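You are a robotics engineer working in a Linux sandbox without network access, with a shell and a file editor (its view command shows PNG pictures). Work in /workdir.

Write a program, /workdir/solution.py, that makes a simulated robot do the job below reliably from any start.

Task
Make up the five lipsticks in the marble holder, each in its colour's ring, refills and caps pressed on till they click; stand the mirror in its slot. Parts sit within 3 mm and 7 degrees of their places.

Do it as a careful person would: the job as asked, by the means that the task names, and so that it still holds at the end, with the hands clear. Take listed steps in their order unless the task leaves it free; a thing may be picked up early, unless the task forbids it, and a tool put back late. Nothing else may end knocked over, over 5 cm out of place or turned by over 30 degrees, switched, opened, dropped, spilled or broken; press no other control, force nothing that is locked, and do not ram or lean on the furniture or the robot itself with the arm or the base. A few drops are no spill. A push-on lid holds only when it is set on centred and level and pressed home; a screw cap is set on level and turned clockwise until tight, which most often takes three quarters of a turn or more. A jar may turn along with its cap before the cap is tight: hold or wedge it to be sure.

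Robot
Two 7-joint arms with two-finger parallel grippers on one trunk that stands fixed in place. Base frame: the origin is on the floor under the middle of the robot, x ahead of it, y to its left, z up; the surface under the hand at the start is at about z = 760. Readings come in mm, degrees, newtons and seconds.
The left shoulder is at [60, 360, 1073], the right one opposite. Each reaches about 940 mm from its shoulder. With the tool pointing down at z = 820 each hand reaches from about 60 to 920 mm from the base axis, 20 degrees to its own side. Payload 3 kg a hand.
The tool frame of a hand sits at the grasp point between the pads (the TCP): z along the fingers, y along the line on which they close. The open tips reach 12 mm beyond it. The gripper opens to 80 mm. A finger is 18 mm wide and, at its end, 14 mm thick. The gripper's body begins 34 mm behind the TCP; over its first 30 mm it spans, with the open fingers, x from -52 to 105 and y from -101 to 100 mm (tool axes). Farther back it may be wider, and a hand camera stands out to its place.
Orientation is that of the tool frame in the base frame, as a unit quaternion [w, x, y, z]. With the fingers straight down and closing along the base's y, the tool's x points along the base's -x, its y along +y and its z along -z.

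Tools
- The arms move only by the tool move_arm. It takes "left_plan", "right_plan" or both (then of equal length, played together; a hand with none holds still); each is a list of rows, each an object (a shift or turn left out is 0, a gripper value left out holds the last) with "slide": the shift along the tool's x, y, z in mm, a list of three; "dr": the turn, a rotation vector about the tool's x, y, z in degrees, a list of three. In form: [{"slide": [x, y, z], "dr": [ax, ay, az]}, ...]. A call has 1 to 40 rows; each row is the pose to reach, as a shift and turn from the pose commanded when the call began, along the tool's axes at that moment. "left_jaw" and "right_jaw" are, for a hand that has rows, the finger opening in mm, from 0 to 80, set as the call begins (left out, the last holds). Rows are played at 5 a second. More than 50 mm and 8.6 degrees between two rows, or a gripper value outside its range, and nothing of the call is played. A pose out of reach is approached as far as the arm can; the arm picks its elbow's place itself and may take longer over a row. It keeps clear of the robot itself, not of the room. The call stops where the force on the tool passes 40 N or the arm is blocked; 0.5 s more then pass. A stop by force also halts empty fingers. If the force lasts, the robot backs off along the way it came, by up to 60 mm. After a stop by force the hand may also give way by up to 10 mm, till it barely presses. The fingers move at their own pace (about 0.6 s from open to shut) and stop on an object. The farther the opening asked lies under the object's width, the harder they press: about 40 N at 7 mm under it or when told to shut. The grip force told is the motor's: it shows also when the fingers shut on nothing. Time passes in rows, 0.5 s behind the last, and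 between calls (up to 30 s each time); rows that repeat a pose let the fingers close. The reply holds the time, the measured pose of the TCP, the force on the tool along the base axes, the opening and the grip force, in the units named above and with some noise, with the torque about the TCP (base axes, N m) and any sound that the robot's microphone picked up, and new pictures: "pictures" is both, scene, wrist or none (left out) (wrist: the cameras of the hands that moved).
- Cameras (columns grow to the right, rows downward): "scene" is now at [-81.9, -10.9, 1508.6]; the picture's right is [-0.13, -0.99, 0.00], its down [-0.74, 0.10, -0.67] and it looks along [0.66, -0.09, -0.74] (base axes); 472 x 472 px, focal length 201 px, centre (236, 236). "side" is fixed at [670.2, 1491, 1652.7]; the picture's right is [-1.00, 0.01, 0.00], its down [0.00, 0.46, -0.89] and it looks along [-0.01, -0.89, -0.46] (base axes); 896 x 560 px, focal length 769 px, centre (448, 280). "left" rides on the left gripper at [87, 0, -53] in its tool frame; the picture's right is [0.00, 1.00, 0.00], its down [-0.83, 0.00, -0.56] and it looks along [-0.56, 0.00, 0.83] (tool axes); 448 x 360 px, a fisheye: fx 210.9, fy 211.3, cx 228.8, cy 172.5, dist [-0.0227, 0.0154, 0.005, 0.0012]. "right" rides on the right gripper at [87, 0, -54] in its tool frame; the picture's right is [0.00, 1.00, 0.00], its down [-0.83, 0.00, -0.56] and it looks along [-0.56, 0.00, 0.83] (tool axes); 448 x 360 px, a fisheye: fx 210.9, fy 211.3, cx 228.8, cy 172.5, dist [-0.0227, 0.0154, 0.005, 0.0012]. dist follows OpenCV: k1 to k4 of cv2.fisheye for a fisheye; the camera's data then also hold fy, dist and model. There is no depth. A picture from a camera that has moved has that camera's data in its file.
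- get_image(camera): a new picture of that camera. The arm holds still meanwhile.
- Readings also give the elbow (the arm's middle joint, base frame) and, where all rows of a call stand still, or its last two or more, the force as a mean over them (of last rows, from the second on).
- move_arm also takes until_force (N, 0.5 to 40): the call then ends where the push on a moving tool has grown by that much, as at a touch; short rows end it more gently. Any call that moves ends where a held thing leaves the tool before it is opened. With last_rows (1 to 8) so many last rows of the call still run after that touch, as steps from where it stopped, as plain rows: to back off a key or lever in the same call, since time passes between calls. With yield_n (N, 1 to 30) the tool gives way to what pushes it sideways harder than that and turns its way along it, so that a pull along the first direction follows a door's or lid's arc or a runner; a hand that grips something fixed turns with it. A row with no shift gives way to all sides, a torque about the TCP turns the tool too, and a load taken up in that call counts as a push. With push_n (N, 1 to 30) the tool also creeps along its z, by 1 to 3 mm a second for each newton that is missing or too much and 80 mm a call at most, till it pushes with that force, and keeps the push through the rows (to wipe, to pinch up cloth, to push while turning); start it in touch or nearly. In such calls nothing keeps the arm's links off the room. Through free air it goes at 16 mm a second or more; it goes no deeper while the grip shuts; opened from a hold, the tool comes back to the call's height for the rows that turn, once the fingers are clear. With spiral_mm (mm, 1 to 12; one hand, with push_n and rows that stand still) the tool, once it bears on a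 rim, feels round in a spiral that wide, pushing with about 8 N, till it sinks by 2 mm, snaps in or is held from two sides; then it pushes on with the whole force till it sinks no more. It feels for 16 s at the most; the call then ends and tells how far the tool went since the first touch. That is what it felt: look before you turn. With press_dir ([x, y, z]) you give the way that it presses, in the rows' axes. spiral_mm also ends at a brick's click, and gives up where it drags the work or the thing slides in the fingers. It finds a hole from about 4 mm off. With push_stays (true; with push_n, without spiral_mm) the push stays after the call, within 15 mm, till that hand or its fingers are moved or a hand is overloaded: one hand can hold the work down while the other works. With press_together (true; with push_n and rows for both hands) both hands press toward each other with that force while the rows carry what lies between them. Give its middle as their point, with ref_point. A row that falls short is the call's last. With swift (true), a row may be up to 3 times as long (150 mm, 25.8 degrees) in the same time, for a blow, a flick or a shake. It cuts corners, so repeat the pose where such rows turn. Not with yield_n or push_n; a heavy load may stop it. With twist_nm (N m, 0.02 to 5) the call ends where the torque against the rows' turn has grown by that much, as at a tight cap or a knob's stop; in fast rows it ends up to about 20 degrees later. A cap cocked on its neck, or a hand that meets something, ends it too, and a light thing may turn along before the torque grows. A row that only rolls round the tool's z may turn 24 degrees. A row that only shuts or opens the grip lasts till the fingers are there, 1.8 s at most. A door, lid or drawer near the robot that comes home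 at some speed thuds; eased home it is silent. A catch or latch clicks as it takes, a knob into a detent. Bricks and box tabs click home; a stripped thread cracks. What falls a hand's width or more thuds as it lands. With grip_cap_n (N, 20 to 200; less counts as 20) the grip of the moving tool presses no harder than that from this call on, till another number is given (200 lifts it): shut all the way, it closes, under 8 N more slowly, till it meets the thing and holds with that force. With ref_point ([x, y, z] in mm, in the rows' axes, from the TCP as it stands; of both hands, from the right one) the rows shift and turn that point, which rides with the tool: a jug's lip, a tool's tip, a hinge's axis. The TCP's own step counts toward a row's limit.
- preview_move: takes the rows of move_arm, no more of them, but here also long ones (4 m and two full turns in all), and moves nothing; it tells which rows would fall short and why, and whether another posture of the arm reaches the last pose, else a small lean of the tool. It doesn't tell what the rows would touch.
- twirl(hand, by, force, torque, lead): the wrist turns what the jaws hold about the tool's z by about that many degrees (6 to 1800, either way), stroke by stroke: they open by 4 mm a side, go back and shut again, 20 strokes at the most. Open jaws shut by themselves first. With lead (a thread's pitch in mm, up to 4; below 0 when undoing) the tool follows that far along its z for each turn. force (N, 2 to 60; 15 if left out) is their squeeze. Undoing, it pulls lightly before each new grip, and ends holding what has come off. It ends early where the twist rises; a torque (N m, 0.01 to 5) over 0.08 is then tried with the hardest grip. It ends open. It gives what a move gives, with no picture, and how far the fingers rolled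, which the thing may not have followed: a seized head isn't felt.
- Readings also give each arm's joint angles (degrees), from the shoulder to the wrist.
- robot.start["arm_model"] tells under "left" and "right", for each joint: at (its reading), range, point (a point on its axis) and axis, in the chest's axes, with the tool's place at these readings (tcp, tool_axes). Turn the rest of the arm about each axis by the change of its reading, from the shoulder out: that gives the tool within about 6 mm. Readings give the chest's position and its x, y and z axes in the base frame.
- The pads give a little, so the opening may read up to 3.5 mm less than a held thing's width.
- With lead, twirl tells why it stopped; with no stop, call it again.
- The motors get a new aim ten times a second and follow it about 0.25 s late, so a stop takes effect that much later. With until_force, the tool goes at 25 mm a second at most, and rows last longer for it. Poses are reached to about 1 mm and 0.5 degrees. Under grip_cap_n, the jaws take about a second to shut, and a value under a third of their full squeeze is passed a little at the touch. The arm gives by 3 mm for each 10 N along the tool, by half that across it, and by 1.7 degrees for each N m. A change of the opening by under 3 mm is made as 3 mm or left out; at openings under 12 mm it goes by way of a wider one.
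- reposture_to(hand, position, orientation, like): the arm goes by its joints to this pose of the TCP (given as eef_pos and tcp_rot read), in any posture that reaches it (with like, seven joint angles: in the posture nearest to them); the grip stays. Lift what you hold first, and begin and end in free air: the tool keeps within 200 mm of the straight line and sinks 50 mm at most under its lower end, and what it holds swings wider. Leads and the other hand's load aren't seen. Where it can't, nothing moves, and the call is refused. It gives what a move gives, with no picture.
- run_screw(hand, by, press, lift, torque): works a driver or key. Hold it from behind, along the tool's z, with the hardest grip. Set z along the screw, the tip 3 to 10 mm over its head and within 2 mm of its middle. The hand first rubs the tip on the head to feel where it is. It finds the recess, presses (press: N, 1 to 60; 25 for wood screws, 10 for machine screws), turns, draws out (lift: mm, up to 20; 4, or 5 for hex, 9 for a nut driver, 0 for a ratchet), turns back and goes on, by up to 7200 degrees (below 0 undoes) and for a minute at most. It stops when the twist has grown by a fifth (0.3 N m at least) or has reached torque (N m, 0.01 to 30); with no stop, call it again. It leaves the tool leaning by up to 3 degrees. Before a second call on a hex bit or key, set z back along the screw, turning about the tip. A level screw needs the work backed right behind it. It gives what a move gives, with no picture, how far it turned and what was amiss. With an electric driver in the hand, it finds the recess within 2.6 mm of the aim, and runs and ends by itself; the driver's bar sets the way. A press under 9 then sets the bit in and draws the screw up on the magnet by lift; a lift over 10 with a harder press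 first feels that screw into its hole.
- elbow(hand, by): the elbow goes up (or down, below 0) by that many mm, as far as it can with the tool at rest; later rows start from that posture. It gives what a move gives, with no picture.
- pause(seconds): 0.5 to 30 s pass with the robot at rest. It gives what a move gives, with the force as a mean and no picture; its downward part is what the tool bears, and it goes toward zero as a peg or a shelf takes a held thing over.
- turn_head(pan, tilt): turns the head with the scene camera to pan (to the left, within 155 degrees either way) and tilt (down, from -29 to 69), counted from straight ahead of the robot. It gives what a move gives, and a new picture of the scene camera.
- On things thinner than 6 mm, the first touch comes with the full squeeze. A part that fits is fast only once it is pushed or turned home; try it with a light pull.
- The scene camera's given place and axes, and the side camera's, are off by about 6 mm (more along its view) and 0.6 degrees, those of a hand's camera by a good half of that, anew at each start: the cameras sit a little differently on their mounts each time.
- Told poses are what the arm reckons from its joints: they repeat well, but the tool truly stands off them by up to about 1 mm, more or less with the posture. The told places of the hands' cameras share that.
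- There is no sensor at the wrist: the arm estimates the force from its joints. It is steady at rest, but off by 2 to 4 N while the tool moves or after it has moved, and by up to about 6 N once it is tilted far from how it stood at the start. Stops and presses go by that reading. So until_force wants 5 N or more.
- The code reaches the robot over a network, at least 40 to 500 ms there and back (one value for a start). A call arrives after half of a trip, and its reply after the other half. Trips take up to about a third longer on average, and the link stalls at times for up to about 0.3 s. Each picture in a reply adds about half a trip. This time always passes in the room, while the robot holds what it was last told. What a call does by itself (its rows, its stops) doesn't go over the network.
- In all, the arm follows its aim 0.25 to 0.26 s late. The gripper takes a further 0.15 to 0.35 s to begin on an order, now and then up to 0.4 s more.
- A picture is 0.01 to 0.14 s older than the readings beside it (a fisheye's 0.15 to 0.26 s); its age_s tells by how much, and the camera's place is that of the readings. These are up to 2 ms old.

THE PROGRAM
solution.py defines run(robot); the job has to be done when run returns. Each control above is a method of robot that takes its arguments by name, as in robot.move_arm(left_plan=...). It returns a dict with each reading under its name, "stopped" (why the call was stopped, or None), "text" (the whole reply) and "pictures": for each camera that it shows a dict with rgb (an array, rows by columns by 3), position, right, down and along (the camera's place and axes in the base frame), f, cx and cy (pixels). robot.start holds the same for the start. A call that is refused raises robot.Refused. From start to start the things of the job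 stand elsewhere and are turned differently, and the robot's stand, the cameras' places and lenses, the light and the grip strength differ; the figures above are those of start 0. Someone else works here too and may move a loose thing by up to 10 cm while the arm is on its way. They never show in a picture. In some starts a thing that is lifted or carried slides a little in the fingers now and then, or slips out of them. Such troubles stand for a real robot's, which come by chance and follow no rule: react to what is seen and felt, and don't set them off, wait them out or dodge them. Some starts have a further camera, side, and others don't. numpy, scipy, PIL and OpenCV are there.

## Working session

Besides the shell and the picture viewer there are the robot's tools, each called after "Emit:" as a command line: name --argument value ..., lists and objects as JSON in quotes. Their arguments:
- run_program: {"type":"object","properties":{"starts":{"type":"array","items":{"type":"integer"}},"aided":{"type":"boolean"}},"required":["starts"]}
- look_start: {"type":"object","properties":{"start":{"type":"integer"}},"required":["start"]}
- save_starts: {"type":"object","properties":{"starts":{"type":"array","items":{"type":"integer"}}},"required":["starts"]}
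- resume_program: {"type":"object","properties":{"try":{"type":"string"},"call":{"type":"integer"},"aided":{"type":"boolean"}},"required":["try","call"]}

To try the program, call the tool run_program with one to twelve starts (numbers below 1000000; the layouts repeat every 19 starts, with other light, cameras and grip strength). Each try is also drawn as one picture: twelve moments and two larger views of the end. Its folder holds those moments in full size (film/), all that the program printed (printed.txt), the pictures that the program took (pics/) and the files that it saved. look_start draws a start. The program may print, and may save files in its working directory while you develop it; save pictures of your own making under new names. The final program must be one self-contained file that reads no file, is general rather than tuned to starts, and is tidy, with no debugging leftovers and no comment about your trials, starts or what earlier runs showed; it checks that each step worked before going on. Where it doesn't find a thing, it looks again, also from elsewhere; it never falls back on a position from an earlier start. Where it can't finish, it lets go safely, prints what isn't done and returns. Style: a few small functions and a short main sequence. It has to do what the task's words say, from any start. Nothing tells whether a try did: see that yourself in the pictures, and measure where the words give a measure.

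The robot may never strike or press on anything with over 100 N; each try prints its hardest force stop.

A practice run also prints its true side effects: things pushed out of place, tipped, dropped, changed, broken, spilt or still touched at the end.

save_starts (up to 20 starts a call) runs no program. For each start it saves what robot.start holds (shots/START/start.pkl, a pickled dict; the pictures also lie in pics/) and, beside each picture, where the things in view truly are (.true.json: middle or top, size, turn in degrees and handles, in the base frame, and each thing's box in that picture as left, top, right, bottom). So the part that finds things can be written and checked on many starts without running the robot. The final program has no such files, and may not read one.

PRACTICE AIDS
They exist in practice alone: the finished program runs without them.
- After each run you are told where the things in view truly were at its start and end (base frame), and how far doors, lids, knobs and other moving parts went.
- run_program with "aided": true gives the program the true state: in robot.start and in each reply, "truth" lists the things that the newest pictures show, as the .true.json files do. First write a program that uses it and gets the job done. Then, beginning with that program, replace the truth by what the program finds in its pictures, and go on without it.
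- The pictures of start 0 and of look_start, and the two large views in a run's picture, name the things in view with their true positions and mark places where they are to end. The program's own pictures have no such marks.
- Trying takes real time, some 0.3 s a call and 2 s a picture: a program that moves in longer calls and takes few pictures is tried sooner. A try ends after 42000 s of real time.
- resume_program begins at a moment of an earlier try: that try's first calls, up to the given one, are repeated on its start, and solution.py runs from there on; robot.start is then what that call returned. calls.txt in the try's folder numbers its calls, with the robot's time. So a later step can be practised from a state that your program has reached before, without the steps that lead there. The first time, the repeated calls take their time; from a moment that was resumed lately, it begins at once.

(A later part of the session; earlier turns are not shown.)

Emit:
run_program --starts '[59,60,64,65,66,67,68]'

```text
start 59: the program ran to its end; ended at 1728 s after 746 calls; force stops 0; side effects: none; picture: runs/027_start59/film.png
truly, at the start (base frame, mm): lipstick holder middle [507.0, 46.0, 773.0], turned 164.0 degrees; red lipstick case middle [473.0, 158.0, 780.0], turned -27.0 degrees; pink lipstick case middle [410.0, -280.0, 780.0], turned -167.0 degrees; orange lipstick case middle [464.0, 351.0, 785.0], turned -172.0 degrees; purple lipstick case middle [501.0, -318.0, 785.0], turned 138.0 degrees; brown lipstick case middle [475.0, 302.0, 785.0], turned 40.0 degrees; two-sided mirror middle [568.0, -330.0, 807.0], turned -90.0 degrees; red lipstick refill middle [630.0, -208.0, 768.0], turned -35.0 degrees; pink lipstick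 refill middle [408.0, 402.0, 768.0], turned -114.0 degrees; orange lipstick refill middle [513.0, -364.0, 773.0], turned 95.0 degrees; purple lipstick refill middle [565.0, 378.0, 773.0], turned 130.0 degrees; brown lipstick refill middle [553.0, 159.0, 768.0], turned -10.0 degrees; red lipstick cap middle [515.0, 363.0, 776.0], turned -119.0 degrees; pink lipstick cap middle [465.0, -437.0, 776.0], turned -6.0 degrees; orange lipstick cap middle [401.0, 244.0, 771.0], turned 75.0 degrees; purple lipstick cap middle [448.0, -328.0, 776.0], turned -109.0 degrees
truly, at the end (base frame, mm): lipstick holder middle [507.0, 46.0, 773.0], turned 164.0 degrees; red lipstick case middle [594.0, 31.0, 788.0], turned 86.0 degrees; pink lipstick case middle [552.0, 43.0, 788.0], turned -57.0 degrees; orange lipstick case middle [509.0, 55.0, 788.0], turned 179.0 degrees; purple lipstick case middle [468.0, 67.0, 788.0], turned -57.0 degrees; brown lipstick case middle [425.0, 80.0, 788.0], turned 39.0 degrees; two-sided mirror middle [498.0, 16.0, 810.0], turned -17.0 degrees; red lipstick refill middle [594.0, 31.0, 822.0], turned -116.0 degrees; pink lipstick refill middle [552.0, 43.0, 822.0], turned -114.0 degrees; orange lipstick refill middle [509.0, 55.0, 822.0], turned -97.0 degrees; purple lipstick refill middle [468.0, 67.0, 822.0], turned -94.0 degrees; brown lipstick refill middle [425.0, 80.0, 822.0], turned -89.0 degrees; red lipstick cap middle [594.0, 31.0, 825.0], turned -105.0 degrees; pink lipstick cap middle [552.0, 43.0, 825.0], turned -105.0 degrees; orange lipstick cap middle [509.0, 55.0, 825.0], turned -108.0 degrees; purple lipstick cap middle [468.0, 67.0, 825.0], turned -106.0 degrees
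Trouble: the left hand didn't get the pink cap.
The five lipsticks are made up and the mirror is in its slot.

start 60: the program ran to its end; ended at 2997 s after 1012 calls; force stops 0; side effects: lip case purple on the floor; picture: runs/027_start60/film.png
truly, at the start (base frame, mm): lipstick holder middle [482.0, -136.0, 773.0], turned 111.0 degrees; red lipstick case middle [574.0, 216.0, 785.0], turned -14.0 degrees; pink lipstick case middle [409.0, -527.0, 780.0], turned 139.0 degrees; orange lipstick case middle [515.0, 211.0, 785.0], turned -77.0 degrees; purple lipstick case middle [556.0, -540.0, 785.0], turned -90.0 degrees; brown lipstick case middle [495.0, 82.0, 785.0], turned 38.0 degrees; two-sided mirror middle [568.0, -430.0, 807.0], turned -90.0 degrees; red lipstick refill middle [541.0, -294.0, 768.0], turned -88.0 degrees; pink lipstick refill middle [582.0, 373.0, 768.0], turned 150.0 degrees; orange lipstick refill middle [456.0, -381.0, 773.0], turned 58.0 degrees; purple lipstick refill middle [409.0, 52.0, 768.0], turned 176.0 degrees; brown lipstick refill middle [408.0, 150.0, 768.0], turned -100.0 degrees; red lipstick cap middle [453.0, 241.0, 776.0], turned 137.0 degrees; pink lipstick cap middle [540.0, -382.0, 776.0], turned -92.0 degrees; orange lipstick cap middle [419.0, 328.0, 771.0], turned 16.0 degrees; purple lipstick cap middle [467.0, -425.0, 776.0], turned -52.0 degrees
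truly, at the end (base frame, mm): lipstick holder middle [481.0, -136.0, 773.0], turned 111.0 degrees; red lipstick case middle [522.0, -214.0, 788.0], turned -77.0 degrees; pink lipstick case middle [506.0, -173.0, 788.0], turned -103.0 degrees; orange lipstick case middle [491.0, -132.0, 788.0], turned -147.0 degrees; purple lipstick case middle [-149.0, -830.0, 11.0], turned 149.0 degrees; brown lipstick case middle [459.0, -50.0, 788.0], turned 101.0 degrees; two-sided mirror middle [453.0, -147.0, 810.0], turned -69.0 degrees; red lipstick refill middle [522.0, -214.0, 822.0], turned -150.0 degrees; pink lipstick refill middle [506.0, -173.0, 822.0], turned -171.0 degrees; orange lipstick refill middle [491.0, -132.0, 822.0], turned -144.0 degrees; purple lipstick refill middle [409.0, 52.0, 768.0], turned 176.0 degrees; brown lipstick refill middle [460.0, -50.0, 822.0], turned -174.0 degrees; red lipstick cap middle [522.0, -214.0, 825.0], turned 170.0 degrees; pink lipstick cap middle [506.0, -173.0, 825.0], turned 13.0 degrees; orange lipstick cap middle [491.0, -132.0, 825.0], turned -173.0 degrees; purple lipstick cap middle [467.0, -425.0, 776.0], turned 38.0 degrees
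Trouble: the right hand was stopped: stopped in row 10 (right hand): the held thing left the tool; the commanded pose is now the measured one.
Trouble: no case shows.
Trouble: no case shows.
Trouble: no case shows.
Trouble: no case shows.
Trouble: no case shows.
Trouble: no case shows.
Trouble: no case shows.
Trouble: no case shows.
Trouble: no case shows.
Trouble: the fingers missed the red cap.
Trouble: the pink cap isn't where it was.
Not done: the purple case isn't in; the purple refill isn't in; the purple cap isn't in.

start 64: the program ran to its end; ended at 1717 s after 703 calls; force stops 0; side effects: none; picture: runs/027_start64/film.png
truly, at the start (base frame, mm): lipstick holder middle [452.0, 42.0, 773.0], turned -87.0 degrees; red lipstick case middle [401.0, 446.0, 785.0], turned 77.0 degrees; pink lipstick case middle [467.0, -313.0, 785.0], turned 134.0 degrees; orange lipstick case middle [417.0, 307.0, 785.0], turned -171.0 degrees; purple lipstick case middle [501.0, -366.0, 785.0], turned -23.0 degrees; brown lipstick case middle [517.0, 336.0, 785.0], turned -94.0 degrees; two-sided mirror middle [518.0, -280.0, 807.0], turned -90.0 degrees; red lipstick refill middle [510.0, -200.0, 773.0], turned 24.0 degrees; pink lipstick refill middle [541.0, 381.0, 773.0], turned -10.0 degrees; orange lipstick refill middle [413.0, -141.0, 768.0], turned -109.0 degrees; purple lipstick refill middle [433.0, 483.0, 768.0], turned 73.0 degrees; brown lipstick refill middle [493.0, 261.0, 773.0], turned 115.0 degrees; red lipstick cap middle [590.0, 494.0, 771.0], turned 28.0 degrees; pink lipstick cap middle [583.0, -170.0, 771.0], turned 87.0 degrees; orange lipstick cap middle [400.0, 387.0, 776.0], turned -114.0 degrees; purple lipstick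 cap middle [413.0, -336.0, 776.0], turned -113.0 degrees
truly, at the end (base frame, mm): lipstick holder middle [452.0, 42.0, 773.0], turned -87.0 degrees; red lipstick case middle [438.0, 129.0, 788.0], turned 64.0 degrees; pink lipstick case middle [440.0, 85.0, 788.0], turned 46.0 degrees; orange lipstick case middle [442.0, 41.0, 788.0], turned 106.0 degrees; purple lipstick case middle [444.0, -2.0, 788.0], turned 149.0 degrees; brown lipstick case middle [447.0, -46.0, 788.0], turned -179.0 degrees; two-sided mirror middle [483.0, 43.0, 810.0], turned -88.0 degrees; red lipstick refill middle [438.0, 129.0, 822.0], turned 174.0 degrees; pink lipstick refill middle [440.0, 85.0, 822.0], turned 163.0 degrees; orange lipstick refill middle [442.0, 41.0, 822.0], turned 101.0 degrees; purple lipstick refill middle [444.0, -2.0, 822.0], turned 172.0 degrees; brown lipstick refill middle [447.0, -46.0, 822.0], turned -167.0 degrees; red lipstick cap middle [438.0, 129.0, 825.0], turned 6.0 degrees; pink lipstick cap middle [440.0, 85.0, 825.0], turned -178.0 degrees; orange lipstick cap middle [442.0, 41.0, 825.0], turned 180.0 degrees; purple lipstick cap middle [444.0, -2.0, 825.0], turned 179.0 degrees
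Trouble: the fingers met something.
The five lipsticks are made up and the mirror is in its slot.

start 65: the program ran to its end; ended at 1800 s after 773 calls; force stops 0; side effects: none; picture: runs/027_start65/film.png
truly, at the start (base frame, mm): lipstick holder middle [485.0, -89.0, 773.0], turned 98.0 degrees; red lipstick case middle [493.0, 326.0, 780.0], turned -133.0 degrees; pink lipstick case middle [546.0, -529.0, 785.0], turned 29.0 degrees; orange lipstick case middle [389.0, 146.0, 785.0], turned -35.0 degrees; purple lipstick case middle [486.0, -406.0, 785.0], turned 89.0 degrees; brown lipstick case middle [389.0, 228.0, 785.0], turned 172.0 degrees; two-sided mirror middle [529.0, -423.0, 807.0], turned -91.0 degrees; red lipstick refill middle [489.0, -443.0, 773.0], turned -22.0 degrees; pink lipstick refill middle [414.0, 276.0, 773.0], turned -35.0 degrees; orange lipstick refill middle [357.0, -524.0, 768.0], turned 83.0 degrees; purple lipstick refill middle [517.0, 82.0, 788.0], turned -47.0 degrees; brown lipstick refill middle [448.0, 131.0, 773.0], turned 31.0 degrees; red lipstick cap middle [436.0, 76.0, 776.0], turned -97.0 degrees; pink lipstick cap middle [459.0, -523.0, 776.0], turned 171.0 degrees; orange lipstick cap middle [486.0, 139.0, 776.0], turned 57.0 degrees; purple lipstick cap middle [458.0, -325.0, 776.0], turned -154.0 degrees
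truly, at the end (base frame, mm): lipstick holder middle [486.0, -89.0, 773.0], turned 98.0 degrees; red lipstick case middle [508.0, -174.0, 788.0], turned 153.0 degrees; pink lipstick case middle [501.0, -131.0, 788.0], turned -132.0 degrees; orange lipstick case middle [495.0, -87.0, 788.0], turned 19.0 degrees; purple lipstick case middle [490.0, -43.0, 788.0], turned 23.0 degrees; brown lipstick case middle [483.0, 0.0, 788.0], turned -138.0 degrees; two-sided mirror middle [456.0, -93.0, 810.0], turned -82.0 degrees; pink lipstick refill middle [501.0, -131.0, 822.0], turned -179.0 degrees; orange lipstick refill middle [495.0, -87.0, 822.0], turned 178.0 degrees; purple lipstick refill middle [490.0, -43.0, 822.0], turned -7.0 degrees; brown lipstick refill middle [483.0, 0.0, 822.0], turned -113.0 degrees; red lipstick cap middle [508.0, -174.0, 825.0], turned 130.0 degrees; pink lipstick cap middle [501.0, -131.0, 825.0], turned 158.0 degrees; orange lipstick cap middle [495.0, -87.0, 825.0], turned -175.0 degrees; purple lipstick cap middle [490.0, -43.0, 825.0], turned 175.0 degrees; brown lipstick cap middle [483.0, 0.0, 825.0], turned -170.0 degrees
Trouble: the left hand fell short.
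Trouble: the left hand was stopped: stopped in row 5 (left hand): the held thing left the tool; the commanded pose is now the measured one.
Trouble: the left hand fell short.
The five lipsticks are made up and the mirror is in its slot.

start 66: the program ran to its end; ended at 1748 s after 777 calls; force stops 0; side effects: lip mirror is still touched; picture: runs/027_start66/film.png
truly, at the start (base frame, mm): lipstick holder middle [688.0, -59.0, 773.0], turned -78.0 degrees; red lipstick case middle [764.0, 102.0, 780.0], turned 42.0 degrees; pink lipstick case middle [722.0, -311.0, 785.0], turned -1.0 degrees; orange lipstick case middle [695.0, 208.0, 785.0], turned 60.0 degrees; purple lipstick case middle [660.0, -457.0, 785.0], turned -62.0 degrees; brown lipstick case middle [789.0, 322.0, 785.0], turned -33.0 degrees; two-sided mirror middle [773.0, -349.0, 807.0], turned -89.0 degrees; red lipstick refill middle [694.0, -388.0, 773.0], turned 52.0 degrees; pink lipstick refill middle [605.0, 242.0, 768.0], turned 154.0 degrees; orange lipstick refill middle [610.0, -426.0, 768.0], turned 70.0 degrees; purple lipstick refill middle [678.0, 313.0, 773.0], turned -73.0 degrees; brown lipstick refill middle [818.0, 116.0, 768.0], turned 3.0 degrees; red lipstick cap middle [613.0, 384.0, 771.0], turned 86.0 degrees; pink lipstick cap middle [674.0, -250.0, 776.0], turned -18.0 degrees; orange lipstick cap middle [696.0, 264.0, 776.0], turned 9.0 degrees; purple lipstick cap middle [669.0, -313.0, 776.0], turned -116.0 degrees
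truly, at the end (base frame, mm): lipstick holder middle [688.0, -59.0, 773.0], turned -78.0 degrees; red lipstick case middle [659.0, 25.0, 788.0], turned -22.0 degrees; pink lipstick case middle [668.0, -18.0, 788.0], turned -68.0 degrees; orange lipstick case middle [678.0, -61.0, 788.0], turned -11.0 degrees; purple lipstick case middle [687.0, -104.0, 788.0], turned 136.0 degrees; brown lipstick case middle [697.0, -146.0, 788.0], turned -126.0 degrees; two-sided mirror middle [766.0, -350.0, 893.0], turned -89.0 degrees; red lipstick refill middle [659.0, 25.0, 822.0], turned -176.0 degrees; pink lipstick refill middle [668.0, -18.0, 822.0], turned -154.0 degrees; orange lipstick refill middle [678.0, -61.0, 822.0], turned 178.0 degrees; purple lipstick refill middle [687.0, -104.0, 822.0], turned 176.0 degrees; brown lipstick refill middle [697.0, -146.0, 822.0], turned -165.0 degrees; red lipstick cap middle [659.0, 25.0, 825.0], turned 160.0 degrees; pink lipstick cap middle [668.0, -18.0, 825.0], turned -168.0 degrees; orange lipstick cap middle [678.0, -61.0, 825.0], turned -171.0 degrees; purple lipstick cap middle [687.0, -104.0, 825.0], turned 65.0 degrees
Trouble: the mirror doesn't meet the slot's rim.
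Trouble: the mirror doesn't meet the slot's rim.
Trouble: the mirror doesn't meet the slot's rim.
Trouble: the mirror doesn't meet the slot's rim.
Trouble: the mirror doesn't meet the slot's rim.
Trouble: the mirror doesn't meet the slot's rim.
Trouble: the mirror doesn't meet the slot's rim.
Trouble: the mirror doesn't meet the slot's rim.
Trouble: the mirror doesn't meet the slot's rim.
Trouble: the mirror doesn't meet the slot's rim.
Trouble: the mirror doesn't meet the slot's rim.
Trouble: the mirror doesn't meet the slot's rim.
Trouble: the mirror doesn't meet the slot's rim.
Trouble: the mirror doesn't meet the slot's rim.
Trouble: the mirror doesn't meet the slot's rim.
Trouble: the mirror doesn't meet the slot's rim.
Trouble: the mirror doesn't meet the slot's rim.
Trouble: the mirror doesn't meet the slot's rim.
Trouble: the mirror doesn't meet the slot's rim.
Trouble: the mirror doesn't meet the slot's rim.
Not done: the mirror isn't in its slot.

start 67: the program ran to its end; ended at 1662 s after 685 calls; force stops 0; side effects: none; picture: runs/027_start67/film.png
truly, at the start (base frame, mm): lipstick holder middle [515.0, -104.0, 773.0], turned -102.0 degrees; red lipstick case middle [518.0, 299.0, 785.0], turned 165.0 degrees; pink lipstick case middle [497.0, -293.0, 780.0], turned 1.0 degrees; orange lipstick case middle [634.0, 244.0, 778.0], turned -152.0 degrees; purple lipstick case middle [486.0, -482.0, 785.0], turned 145.0 degrees; brown lipstick case middle [438.0, 143.0, 785.0], turned -169.0 degrees; two-sided mirror middle [568.0, -430.0, 807.0], turned -90.0 degrees; red lipstick refill middle [533.0, -441.0, 773.0], turned 38.0 degrees; pink lipstick refill middle [583.0, 154.0, 773.0], turned -163.0 degrees; orange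 lipstick refill middle [407.0, -471.0, 768.0], turned 164.0 degrees; purple lipstick refill middle [500.0, 183.0, 773.0], turned 165.0 degrees; brown lipstick refill middle [524.0, 236.0, 773.0], turned 107.0 degrees; red lipstick cap middle [585.0, 97.0, 776.0], turned -86.0 degrees; pink lipstick cap middle [454.0, -322.0, 776.0], turned -180.0 degrees; orange lipstick cap middle [535.0, 136.0, 776.0], turned 150.0 degrees; purple lipstick cap middle [549.0, -352.0, 776.0], turned -127.0 degrees
truly, at the end (base frame, mm): lipstick holder middle [515.0, -104.0, 773.0], turned -102.0 degrees; red lipstick case middle [525.0, -16.0, 788.0], turned 73.0 degrees; pink lipstick case middle [514.0, -59.0, 788.0], turned 45.0 degrees; orange lipstick case middle [506.0, -101.0, 788.0], turned 174.0 degrees; purple lipstick case middle [495.0, -145.0, 788.0], turned 156.0 degrees; brown lipstick case middle [487.0, -187.0, 788.0], turned -136.0 degrees; two-sided mirror middle [545.0, -111.0, 810.0], turned -102.0 degrees; red lipstick refill middle [525.0, -16.0, 822.0], turned -170.0 degrees; pink lipstick refill middle [514.0, -59.0, 822.0], turned 159.0 degrees; orange lipstick refill middle [506.0, -101.0, 822.0], turned -178.0 degrees; purple lipstick refill middle [495.0, -145.0, 822.0], turned 177.0 degrees; brown lipstick refill middle [487.0, -187.0, 822.0], turned 176.0 degrees; red lipstick cap middle [525.0, -16.0, 825.0], turned 169.0 degrees; pink lipstick cap middle [514.0, -59.0, 825.0], turned 170.0 degrees; orange lipstick cap middle [506.0, -101.0, 825.0], turned 175.0 degrees; purple lipstick cap middle [495.0, -145.0, 825.0], turned 20.0 degrees
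Trouble: the right hand was stopped: stopped in row 7 (right hand): the held thing left the tool; the commanded pose is now the measured one.
The five lipsticks are made up and the mirror is in its slot.

start 68: the program ran to its end; ended at 3467 s after 1313 calls; force stops 0; side effects: none; picture: runs/027_start68/film.png
truly, at the start (base frame, mm): lipstick holder middle [646.0, -35.0, 773.0], turned 89.0 degrees; red lipstick case middle [699.0, 342.0, 785.0], turned -36.0 degrees; pink lipstick case middle [640.0, -386.0, 785.0], turned -40.0 degrees; orange lipstick case middle [722.0, 246.0, 785.0], turned -93.0 degrees; purple lipstick case middle [606.0, -192.0, 780.0], turned 161.0 degrees; brown lipstick case middle [620.0, 408.0, 785.0], turned -96.0 degrees; two-sided mirror middle [718.0, -330.0, 807.0], turned -90.0 degrees; red lipstick refill middle [596.0, -336.0, 773.0], turned -20.0 degrees; pink lipstick refill middle [584.0, 361.0, 773.0], turned -3.0 degrees; orange lipstick refill middle [688.0, -274.0, 773.0], turned 17.0 degrees; purple lipstick refill middle [760.0, 162.0, 768.0], turned 121.0 degrees; brown lipstick refill middle [583.0, 263.0, 773.0], turned -18.0 degrees; red lipstick cap middle [607.0, 324.0, 776.0], turned -79.0 degrees; pink lipstick cap middle [633.0, -429.0, 776.0], turned 163.0 degrees; orange lipstick cap middle [713.0, 292.0, 776.0], turned -165.0 degrees; purple lipstick cap middle [774.0, -386.0, 771.0], turned -68.0 degrees
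truly, at the end (base frame, mm): lipstick holder middle [646.0, -35.0, 773.0], turned 89.0 degrees; red lipstick case middle [654.0, -123.0, 788.0], turned -79.0 degrees; pink lipstick case middle [656.0, -79.0, 788.0], turned -5.0 degrees; orange lipstick case middle [656.0, -34.0, 788.0], turned -169.0 degrees; purple lipstick case middle [831.0, 25.0, 772.0], turned 65.0 degrees; brown lipstick case middle [657.0, 53.0, 788.0], turned -174.0 degrees; two-sided mirror middle [615.0, -34.0, 810.0], turned -91.0 degrees; red lipstick refill middle [654.0, -123.0, 822.0], turned 174.0 degrees; pink lipstick refill middle [656.0, -79.0, 822.0], turned 170.0 degrees; orange lipstick refill middle [656.0, -34.0, 822.0], turned -134.0 degrees; purple lipstick refill middle [802.0, 42.0, 769.0], turned -136.0 degrees; brown lipstick refill middle [657.0, 53.0, 822.0], turned 173.0 degrees; red lipstick cap middle [654.0, -123.0, 825.0], turned -138.0 degrees; pink lipstick cap middle [656.0, -79.0, 825.0], turned -180.0 degrees; orange lipstick cap middle [656.0, -34.0, 825.0], turned -180.0 degrees; purple lipstick cap middle [765.0, 61.0, 771.0], turned 134.0 degrees
Trouble: the red refill slipped.
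Trouble: the purple refill doesn't show in the holder.
Trouble: the left hand was stopped: stopped in row 7 (left hand): the held thing left the tool; the commanded pose is now the measured one.
Trouble: the fingers met something.
Trouble: the purple cap doesn't go in.
Trouble: the purple cap doesn't go in.
Trouble: the purple cap doesn't go in.
Trouble: the purple cap doesn't go in.
Trouble: the purple cap doesn't go in.
Trouble: the purple cap doesn't go in.
Trouble: the purple cap doesn't go in.
Trouble: the purple cap doesn't go in.
Trouble: the left hand was stopped: stopped in row 4 (left hand): the held thing left the tool; the commanded pose is now the measured one.
Trouble: the left hand was stopped: stopped in row 5 (left hand): the held thing left the tool; the commanded pose is now the measured one.
Not done: the purple cap isn't in.
```

```bash
cd /workdir; cat lg3.py; grep -n "TROUBLE\|^==" runs/027_start60/log.txt | head -30
```

```text
import sys,re
# one short line per try: notable things only
for name in sys.argv[1:]:
    out=[]; taps=[]; cur=''; n=0; first=0
    def flush():
        global n,first
        if taps:
            n+=1; first+=len(taps)==1
            if len(taps)>1: out.append(f'{cur} {len(taps)} taps '+' '.join(taps[:3])+' .. '+taps[-1]+' '+held)
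        taps.clear()
    held=''
    for l in open(f'runs/{name}/log.txt'):
        l=re.sub(r'\s+',' ',l.strip()).replace('[ ','[').replace(' ]',']')
        if l.startswith('=='):
            flush(); w=l.split()+['']*5; cur=f'{w[1]} {w[2]} {w[3]} {w[4][:1]} {w[5]}'
            if w[3] in('pushed',) or w[5] and float(w[5])<-4.5: out.append(cur)
        elif l.startswith('in giver'):
            v=[float(x) for x in l[10:l.index(']')].split()]
            if max(map(abs,v))>4 or float(l.split()[-1])<.4: out.append(cur+' '+l)
        elif l.startswith('held'):
            held=l[l.index('slid'):l.index('free')] if 'free' in l else l[l.index('slid'):]
            v=[float(x) for x in held[6:held.index(']')].split()]
            if abs(v[2])>5 or abs(v[1])>1.5 or float(held.split()[-1])<.45: out.append(cur+' '+held)
        elif l.startswith('tap'): taps.append(l[4:l.index(']')+1])
        elif l.startswith('seated') and 'case' not in l and 'False' in l: out.append(cur+' NO CLICK')
        elif l.startswith('TROUBLE'): flush(); out.append(cur+' !'+l[8:70])
        elif l.startswith('lean') or l.startswith('hang'): out.append(l)
    flush(); print('---',name,f'{first}/{n} first tap'); print('\n'.join(o[:210] for o in out[:14]))
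65:== red case in left -0.71 None
95:== pink case in right -0.69 None
140:== orange case in left -0.71 None
173:== brown case in left -0.71 None
204:== purple case moved right -2.86 None
230:== purple case in right -0.96 None
249:TROUBLE the right hand was stopped: stopped in row 10 (right hand): the held thing left the tool; the commanded pose is now the measured one
299:TROUBLE no case shows
346:TROUBLE no case shows
394:TROUBLE no case shows
444:TROUBLE no case shows
494:TROUBLE no case shows
542:TROUBLE no case shows
593:TROUBLE no case shows
643:TROUBLE no case shows
693:TROUBLE no case shows
700:== pink refill moved left -0.31 None
724:== pink refill passed left -1.38 None
774:== orange refill moved right -1.79 None
799:== orange refill passed right -2.83 None
856:== brown refill moved left -4.06 None
880:== brown refill passed left -1.34 None
932:== red refill pushed right -3.09 [-0.43 15.63  0.  ]
968:== red refill pushed right -3.92 [-0.27 22.17  0.  ]
1004:== red refill pushed right -2.76 [54.98 19.29  0.  ]
1038:== red refill moved right -2.75 None
1061:== red refill passed right -2.11 None
1111:== red cap passed left -1.62 None
1127:TROUBLE the fingers missed the red cap
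1173:== red cap passed left -0.25 None
```

```bash
cd /workdir && grep -n "TROUBLE\|^==" runs/027_start66/log.txt | tail -24 | head -6; grep -n "TROUBLE\|^==" runs/027_start68/log.txt | head -60
```

```text
772:== purple cap passed right -0.57 None
826:== brown cap moved left -0.35 None
849:== brown cap passed left -0.27 None
903:== mirror
920:TROUBLE the mirror doesn't meet the slot's rim
929:TROUBLE the mirror doesn't meet the slot's rim
67:== red case in left -0.77 None
98:== pink case in right -0.96 None
130:== orange case in left -0.73 None
181:== purple case in right -0.73 None
213:== brown case in left -0.69 None
264:== red refill passed right -2.92 None
279:TROUBLE the red refill slipped
332:== brown refill passed left -2.26 None
384:== purple refill passed left -4.01 None
444:TROUBLE the purple refill doesn't show in the holder
498:== pink refill moved left -2.45 None
515:TROUBLE the left hand was stopped: stopped in row 7 (left hand): the held thing left the tool; the commanded pose is now the measured one
565:== pink refill passed left -1.33 None
616:== orange refill moved right -1.75 None
640:== orange refill passed right -4.2 None
655:TROUBLE the fingers met something
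705:== orange refill passed right -2.89 None
767:== red refill moved right -2.26 None
790:== red refill passed right -1.27 None
839:== red cap passed left -0.8 None
889:== orange cap passed left -0.27 None
941:== brown cap passed left -1.09 None
996:== pink cap passed right -3.87 None
1083:== purple cap moved right -4.32 None
1110:== purple cap passed right -3.08 None
1148:TROUBLE the purple cap doesn't go in
1198:== purple cap in left -0.24 None
1225:TROUBLE the purple cap doesn't go in
1274:== purple cap in left -0.26 None
1303:TROUBLE the purple cap doesn't go in
1355:== purple cap in left -0.26 None
1382:TROUBLE the purple cap doesn't go in
1433:== purple cap in left -0.27 None
1458:TROUBLE the purple cap doesn't go in
1508:== purple cap in left -0.25 None
1534:TROUBLE the purple cap doesn't go in
1584:== purple cap in left -0.25 None
1610:TROUBLE the purple cap doesn't go in
1660:== purple cap in left -0.26 None
1686:TROUBLE the purple cap doesn't go in
1738:== purple cap in left -0.27 None
1753:TROUBLE the left hand was stopped: stopped in row 4 (left hand): the held thing left the tool; the commanded pose is now the measured one
1796:== purple cap in left -0.24 None
1812:TROUBLE the left hand was stopped: stopped in row 5 (left hand): the held thing left the tool; the commanded pose is now the measured one
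1813:== mirror
```

```bash
cd /workdir && sed -n 204,262p runs/027_start60/log.txt | cut -c1-260
```

```text
== purple case moved right -2.86 None
snapshot 4
  #134  t359.3 l 14 [463.2, 300.5, 1080.1] F [0.2, -1.2, -0.2] w 79.7 0.0 q [ 44 -30 -32 142 -17  64 -67] 
  #135  t362.9 r 13 [557.9, -522.4, 1080.1] F [-2.1, -0.1, 0.8] w 80.0 0.1 q [-48  -5  29 122   3  62 -28] pic46 {'right_jaw': 80.0}
  #136  t366.3 r 11 [557.3, -521.9, 1080.2] F [-0.8, -1.7, -0.4] w 80.0 0.0 q [-55  -7  41 125 -15  59  65] 
  #137  t368.9 r 8 [558.4, -521.8, 880.8] F [-0.5, -1.5, 0.1] w 80.0 0.1 q [-52  17  37 132 -45  41  91] pic47 {'right_jaw': 80.0}
sight purple case [ 555.29 -540.05  785.5 ] [0. 0. 1.] moved [-0.47 -0.79  0.  ] q 0.5 0.67 0.51 0.59
grasp [104.16 -22.85  26.68  -6.1    9.32   3.12] -2.87 [ 553.79 -534.13  791.68] -85.16 [  5.59 -22.15] 30.41
  #138  t371.3 r 1 [558.0, -522.1, 899.8] F [0.4, -0.8, -1.6] w 80.0 0.0 q [-53  14  38 132 -41  42  88] 
  #139  t372.8 r 3 [550.7, -522.4, 900.2] F [0.2, -1.6, 0.4] w 80.0 0.2 q [-50  10  34 138 -52  32 112] 
  #140  t373.9 r 1 [551.0, -522.7, 876.8] F [-0.9, -1.1, -0.6] w 80.0 0.1 q [-48  14  31 137 -59  32 118] 
  #141 preview_move tNone  every row is in reach
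  #142  t376.1 r 2 [552.4, -526.4, 876.7] F [-2.1, -0.3, -0.2] w 30.7 0.0 q [-49  15  31 136 -58  32 117] {'right_jaw': 30.40872016896456}
  #143  t379.8 r 13 [551.5, -525.8, 812.3] F [0.1, -1.1, 2.0] w 30.7 0.0 q [ -6  22 -13 135 -54  18 118] {'until_force': 7}
  #144  t382.5 r 9 [553.5, -533.8, 791.2] F [-1.9, -0.9, 0.5] w 30.7 0.0 q [ -4  26 -16 133 -54  15 120] {'until_force': 7}
  #145  t384.9 r 5 [553.6, -533.9, 791.4] F [-1.0, -1.3, 1.4] w 21.1 31.1 q [ -4  26 -16 133 -54  15 120] {'right_jaw': 0.0}
  #146  t386.5 r 3 [551.7, -525.7, 811.6] F [-0.3, -0.2, -1.0] w 21.1 30.9 q [  3  23 -21 136 -48  16 114] 
  #147  t388.7 r 6 [551.4, -526.0, 919.5] F [0.5, -1.5, -1.1] w 21.1 31.2 q [  2   6 -18 139 -39  29 102] 
  #148  t397.7 r 3 [460.2, -511.5, 919.3] F [1.2, -1.8, 0.7] w 20.8 30.9 q [ -2  -8 -21 156 -53  22  90] 
  #149  t400.0 r 7 [461.3, -513.7, 847.2] F [-0.4, -0.9, 1.2] w 20.8 31.1 q [ -4   7 -22 152 -73  12 110] 
  #150  t402.9 r 10 [461.0, -512.8, 797.9] F [-0.1, 0.1, -0.4] w 20.8 31.3 q [ 30  28 -55 149 -72  -7 118] {'until_force': 7}
  #151  t406.0 r 10 [460.9, -512.2, 791.2] F [-0.1, -0.2, 0.8] w 20.8 31.1 q [ 33  31 -56 150 -62 -10 111] {'until_force': 7} stopped in row 10 (right hand): touch's line, as far along as the tool got
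  #152  t408.1 r 5 [460.8, -512.3, 791.2] F [-0.2, -0.3, 0.6] w 31.0 0.0 q [ 33  31 -56 150 -62 -10 111] {'right_jaw': 30.8}
  #153  t409.6 r 3 [457.2, -504.4, 810.9] F [0.0, -1.1, -1.5] w 31.0 0.2 q [ 37  24 -59 154 -55  -6 103] 
  #154  t412.5 r 6 [456.5, -503.2, 920.2] F [-0.9, -3.0, -0.9] w 31.0 0.0 q [ 44 -19 -66 155 -69  34 100] 
  option purple case in -0.96
== purple case in right -0.96 None
snapshot 5
  #155  t414.8 r 3 [455.9, -503.8, 1020.0] F [-0.4, -1.1, -0.1] w 31.0 0.1 q [ 37 -38 -52 152 -61  56  91] 
  #156  t419.7 r 20 [465.2, -463.3, 1079.8] F [-1.0, -1.6, -0.5] w 31.0 0.0 q [ 66 -64 -62 137 -52  88 -62] 
  #157 reposture_to t423.8 r 0 [464.1, -464.0, 1119.7] F [-0.6, 0.0, 1.6] w 31.0 0.1 q [ -13  -25   -1  137    0   68 -104] {'hand': 'right', 'position': [np.float64(464.0), np.float64(-464.0), np.float64(1120.0)], 'orientation': [np.float64(0.0), np.float64(-
  #158  t426.4 r 8 [460.0, -516.0, 1040.7] F [0.1, -0.8, 0.3] w 80.0 0.2 q [-22 -18   1 143   0  56 -64] pic48 {'right_jaw': 80.0}
  #159  t427.9 r 2 [460.0, -516.1, 1080.1] F [-0.7, -1.0, 0.0] w 80.0 0.2 q [-22 -21   1 139   0  62 -64] 
  #160  t431.1 r 11 [460.9, -515.7, 1079.6] F [-0.1, -0.2, -0.2] w 80.0 0.0 q [-35 -25  14 144   5  54  13] 
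  #161  t433.6 r 8 [460.4, -515.3, 883.1] F [0.2, -2.1, 0.8] w 80.0 0.1 q [-37  -1  16 155  -5  19  20] pic49 {'right_jaw': 80.0}
sight purple case [ 462.68 -516.93  785.5 ] [0. 0. 1.] moved [-1.01  0.9   0.26] q 0.5 0.59 0.39 0.48
grasp [142.02  -4.99  32.77  -0.16   0.     5.26] -0.89 [ 462.56 -516.83  797.77] -37.98 [ 3.93 -3.07] 32.53
  #162 preview_move tNone  every row is in reach
  #163  t437.1 r 2 [460.8, -515.8, 882.8] F [-0.7, -1.6, 1.1] w 32.2 0.1 q [-37   0  16 154  -4  22  20] {'right_jaw': 32.52972004110933}
  #164  t440.6 r 13 [461.1, -515.9, 819.6] F [-0.3, -0.5, 1.8] w 32.2 0.0 q [-34  12  10 153 -17  11  30] {'until_force': 7}
  #165  t443.3 r 9 [461.9, -516.8, 797.8] F [0.1, 0.2, 2.0] w 32.2 0.0 q [-33  16   8 151 -24   8  35] {'until_force': 7}
  #166  t445.6 r 5 [462.0, -516.7, 797.9] F [-0.1, -0.2, 2.1] w 20.8 30.5 q [-33  16   8 151 -24   8  35] {'right_jaw': 0.0}
  #167  t447.2 r 3 [460.7, -515.3, 819.6] F [0.6, -2.5, -1.5] w 20.8 31.0 q [-36  12  12 153 -19  12  32] 
  #168  t449.3 r 6 [461.2, -514.8, 920.1] F [-1.4, -2.1, 0.0] w 20.8 31.2 q [-38  -7  18 153   1  28  17] 
  #169  t452.1 r 15 [472.0, -220.3, 920.3] F [0.3, -1.7, -0.6] w 0.0 22.8 q [-14  -5  34 150   3  34   8] pic50  heard: thud stopped in row 10 (right hand): the held thing left the tool; the commanded pose is now the measured one
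TROUBLE the right hand was stopped: stopped in row 10 (right hand): the held thing left the tool; the commanded pose is now the measured one
  #170  t453.4 l 1 [463.4, 299.9, 1080.0] F [0.3, -0.8, 0.3] w 79.7 0.1 q [ 45 -30 -33 142 -18  64 -67]  heard: thud, thud
  #171  t454.5 r 1 [472.0, -220.4, 920.3] F [1.0, -1.5, 0.2] w 0.0 22.1 q [-14  -5  34 150   3  34   8] 
  #172  t456.1 r 3 [472.0, -220.3, 999.8] F [-1.3, -0.6, -0.6] w 0.0 22.4 q [-11 -16  30 146  10  48   3] 
  #173  t459.2 r 11 [464.4, -464.5, 1080.5] F [-0.1, 0.0, -0.2] w 0.0 21.9 q [ -10  -23   -4  141   -1   62 -104] 
  #174  t463.3 l 16 [452.5, -147.7, 919.8] F [0.2, -0.4, -0.2] w 79.7 0.0 q [ 62  26 -11 106   7  48  69] pic51 {'left_jaw': 80.0}
holder [ 481.28 -137.26  110.64] [ 0.17  0.1  -0.11] 0.89
  #175  t468.0 l 14 [465.0, 299.0, 1081.3] F [-0.8, 0.0, -0.7] w 79.7 0.0 q [ 43 -29 -32 142 -17  64 -68] 
  #176  t471.1 r 10 [453.7, -147.8, 997.4] F [0.2, -1.4, 1.9] w 0.0 22.0 q [ -7 -14  35 143  10  49   0] 
  #177  t473.0 r 5 [452.8, -148.1, 920.1] F [-0.8, 0.2, 1.8] w 80.0 0.1 q [ -9  -3  37 147   3  36   5] pic52 {'right_jaw': 80.0}
holder [ 479.88 -135.3   111.29] [-1.41  1.96  0.65] 0.88
  #178  t474.8 r 3 [453.7, -148.0, 999.7] F [0.1, -0.9, 0.5] w 80.0 0.0 q [ -6 -14  34 143  11  49   0] 
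  #179  t478.5 r 10 [463.1, -463.4, 1080.8] F [0.0, -0.9, -0.3] w 80.0 0.0 q [ -10  -24   -4  142   -2   62 -103] 
  #180  t480.3 l 1 [464.3, 299.5, 1081.5] F [1.9, -0.5, -0.5] w 79.7 0.0 q [ 44 -30 -32 142 -17  64 -67] {'left_jaw': 80.0}
```

```bash
cd /workdir && sed -n 903,940p runs/027_start66/log.txt | cut -c1-300; tail -12 runs/027_start66/log.txt | cut -c1-300
```

```text
== mirror
snapshot 20
  #649  t1474.6 r 11 [774.3, -350.9, 920.0] F [-0.7, -0.2, 0.8] w 79.9 0.1 q [  9  39 -11  85   8  57 -15] pic139 {'right_jaw': 80.0}
  #650  t1477.8 r 13 [773.9, -351.1, 919.8] F [-0.3, -0.3, 0.5] w 79.9 0.1 q [ -2  38   4  85  -3  57 -89] pic140 {'right_jaw': 80.0}
mirror [ 772.98 -349.79   91.32  765.      0.  ] [-1.05  1.06  0.37  0.    0.  ] 0.6 [ 772.84 -349.87   91.22  766.07    0.32] 0.6
  #651  t1480.0 r 2 [773.1, -349.0, 920.0] F [0.2, -1.3, 1.5] w 20.0 0.1 q [ -2  38   4  86  -3  56 -89] {'right_jaw': 20.0}
  #652  t1483.3 r 13 [773.4, -349.9, 859.0] F [-0.4, 0.0, 2.3] w 20.0 0.0 q [ -1  43   2  86  -2  51 -89] {'until_force': 7}
  #653  t1485.8 r 9 [772.8, -349.7, 837.2] F [-0.5, 0.4, 3.3] w 20.0 0.1 q [ -1  45   2  86  -2  49 -89] {'until_force': 7}
  #654  t1487.8 r 5 [772.8, -349.7, 837.2] F [-0.5, 0.3, 3.4] w 5.2 42.8 q [ -1  45   2  86  -2  49 -89] {'right_jaw': 0.0}
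  #655  t1489.8 r 7 [772.7, -349.6, 861.9] F [-1.4, 0.1, 0.6] w 5.2 43.1 q [ -1  43   2  86  -2  51 -89] 
  #656  t1491.2 r 3 [772.5, -350.0, 949.9] F [-0.5, -0.1, 0.6] w 5.2 43.2 q [ -2  36   3  85  -2  60 -89] 
  #657  t1494.0 r 11 [716.4, -52.8, 950.8] F [-0.3, -0.7, 2.2] w 5.2 43.1 q [27 38 -3 81  2 61  1] pic141 
  #658  t1497.1 r 12 [718.2, -52.6, 950.1] F [-0.1, 1.1, 0.3] w 5.2 42.9 q [ 18  39   9  80  -6  62 -74] pic142 
holder [688.09 -59.54 282.28] [ 0.18 -0.29 -0.22] 0.87
  #659  t1499.5 r 8 [723.8, -52.3, 884.2] F [-0.7, 1.6, 2.0] w 5.2 43.2 q [ 18  45   9  80  -8  56 -74] 
  #660  t1505.6 r 27 [725.8, -50.7, 858.1] F [-4.4, -1.5, 22.1] w 5.2 43.4 q [ 18  48   9  79  -8  54 -73] {'until_force': 22}
  #661  t1507.0 r 4 [723.8, -51.4, 904.8] F [0.4, 0.6, 0.1] w 5.2 42.9 q [ 18  44   9  79  -8  58 -74] 
TROUBLE the mirror doesn't meet the slot's rim
  #662  t1507.9 l 1 [581.5, 300.3, 1080.3] F [-1.3, 2.1, 0.5] w 37.7 0.1 q [  5  -4   2 122   0  62 -84] 
  #663  t1508.7 r 1 [723.6, -51.2, 920.8] F [0.2, 1.3, 0.7] w 5.2 42.8 q [ 18  42  10  79  -8  60 -74] 
  #664  t1510.1 r 4 [723.7, -51.5, 1049.5] F [-1.0, 0.5, 0.4] w 5.2 43.0 q [ 18  36  11  69  -7  75 -74] 
  #665  t1512.5 r 9 [773.7, -349.2, 1050.4] F [-0.2, -1.0, 1.5] w 5.2 42.3 q [ -3  32   5  77  -2  72 -89] 
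  #666  t1513.8 r 3 [773.3, -350.2, 950.4] F [-0.2, -0.1, 1.0] w 5.2 43.2 q [ -1  36   2  85  -2  59 -90] 
  #667  t1516.2 r 9 [766.9, -350.0, 878.5] F [-0.6, 1.2, 0.8] w 5.2 42.3 q [ -1  40   3  88  -2  52 -90] 
  #668  t1522.2 r 27 [768.1, -349.8, 849.4] F [-2.9, -1.3, 18.9] w 5.2 42.4 q [ -2  43   3  88  -2  49 -89] {'until_force': 22}
  #669  t1523.7 r 4 [766.7, -350.0, 909.1] F [-1.3, 2.8, -0.1] w 5.2 43.2 q [ -2  38   3  88  -2  55 -89] 
TROUBLE the mirror doesn't meet the slot's rim
  #670  t1524.5 l 1 [581.5, 300.2, 1080.2] F [-0.6, 0.8, 0.1] w 37.7 0.1 q [  5  -4   2 122   0  62 -84] 
  #671  t1525.3 r 1 [766.9, -349.9, 920.4] F [0.0, 1.0, -0.3] w 5.2 42.8 q [ -2  37   3  87  -2  56 -89] 
  #672  t1526.2 r 1 [772.4, -349.6, 950.3] F [-1.6, 0.8, 1.8] w 5.2 42.5 q [ -2  36   3  85  -2  59 -89] 
  #673  t1528.7 r 9 [766.9, -350.4, 878.9] F [-1.4, -0.6, 1.2] w 5.2 42.6 q [ -2  40   4  88  -3  52 -89] 
  #674  t1534.7 r 27 [767.7, -349.8, 849.3] F [-4.8, -0.6, 18.8] w 5.2 43.3 q [ -2  44   4  88  -3  49 -89] {'until_force': 22}
  #675  t1536.1 r 4 [765.9, -349.5, 909.1] F [-1.2, -0.2, 1.9] w 5.2 43.2 q [ -1  38   2  88  -2  55 -90] 
TROUBLE the mirror doesn't meet the slot's rim
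  #676  t1536.9 l 1 [581.5, 300.3, 1080.3] F [-1.1, 0.4, -0.2] w 37.7 0.2 q [  5  -4   2 122   0  62 -84] 
  #677  t1537.8 r 1 [766.0, -349.6, 920.8] F [-2.0, 0.5, 0.3] w 5.2 43.1 q [ -1  37   2  87  -2  56 -90] 
  #678  t1538.7 r 1 [773.4, -350.1, 949.8] F [-0.8, 0.9, -0.4] w 5.2 43.0 q [ -1  36   2  84  -2  60 -90] 
  #679  t1541.1 r 9 [767.2, -349.7, 879.3] F [-1.4, 1.8, 0.9] w 5.2 42.8 q [ -1  40   2  88  -2  52 -89] 
  #769  t1727.7 r 9 [766.8, -349.7, 879.3] F [-1.8, -0.3, 0.3] w 5.2 42.2 q [ -2  40   4  88  -3  51 -89] 
  #770  t1733.7 r 27 [766.3, -349.9, 838.9] F [-1.7, -0.4, 1.2] w 5.2 42.7 q [ -1  44   2  88  -2  48 -89] {'until_force': 22}
  #771  t1735.4 r 5 [766.3, -350.0, 919.7] F [-0.2, 0.0, 0.0] w 5.2 42.9 q [ -2  37   3  88  -2  56 -89] 
TROUBLE the mirror doesn't meet the slot's rim
  #772  t1736.2 l 1 [581.5, 300.3, 1080.3] F [-0.8, 1.1, -0.2] w 37.7 0.1 q [  5  -4   2 122   0  62 -84] 
  #773  t1737.0 r 1 [766.4, -349.8, 920.0] F [-0.5, 0.1, 0.4] w 5.2 43.1 q [ -1  37   3  88  -2  56 -89] 
  #774  t1737.8 r 1 [772.5, -350.0, 949.6] F [-1.3, 1.0, 1.0] w 5.2 43.0 q [ -2  36   3  85  -2  60 -89] 
  #775  t1740.2 r 9 [767.6, -349.7, 879.5] F [-0.3, -0.5, -0.7] w 5.2 43.0 q [ -2  40   3  88  -3  52 -89] 
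  #776  t1746.5 r 28 [766.4, -349.5, 838.7] F [-0.2, -1.0, 0.2] w 5.2 43.3 q [ -2  44   3  88  -3  48 -89] {'until_force': 22}
  #777  t1748.1 r 5 [766.4, -350.3, 920.4] F [-0.5, -0.5, -0.2] w 5.2 42.8 q [ -2  37   4  88  -3  56 -89] 
TROUBLE the mirror doesn't meet the slot's rim
cpu 145.18
```

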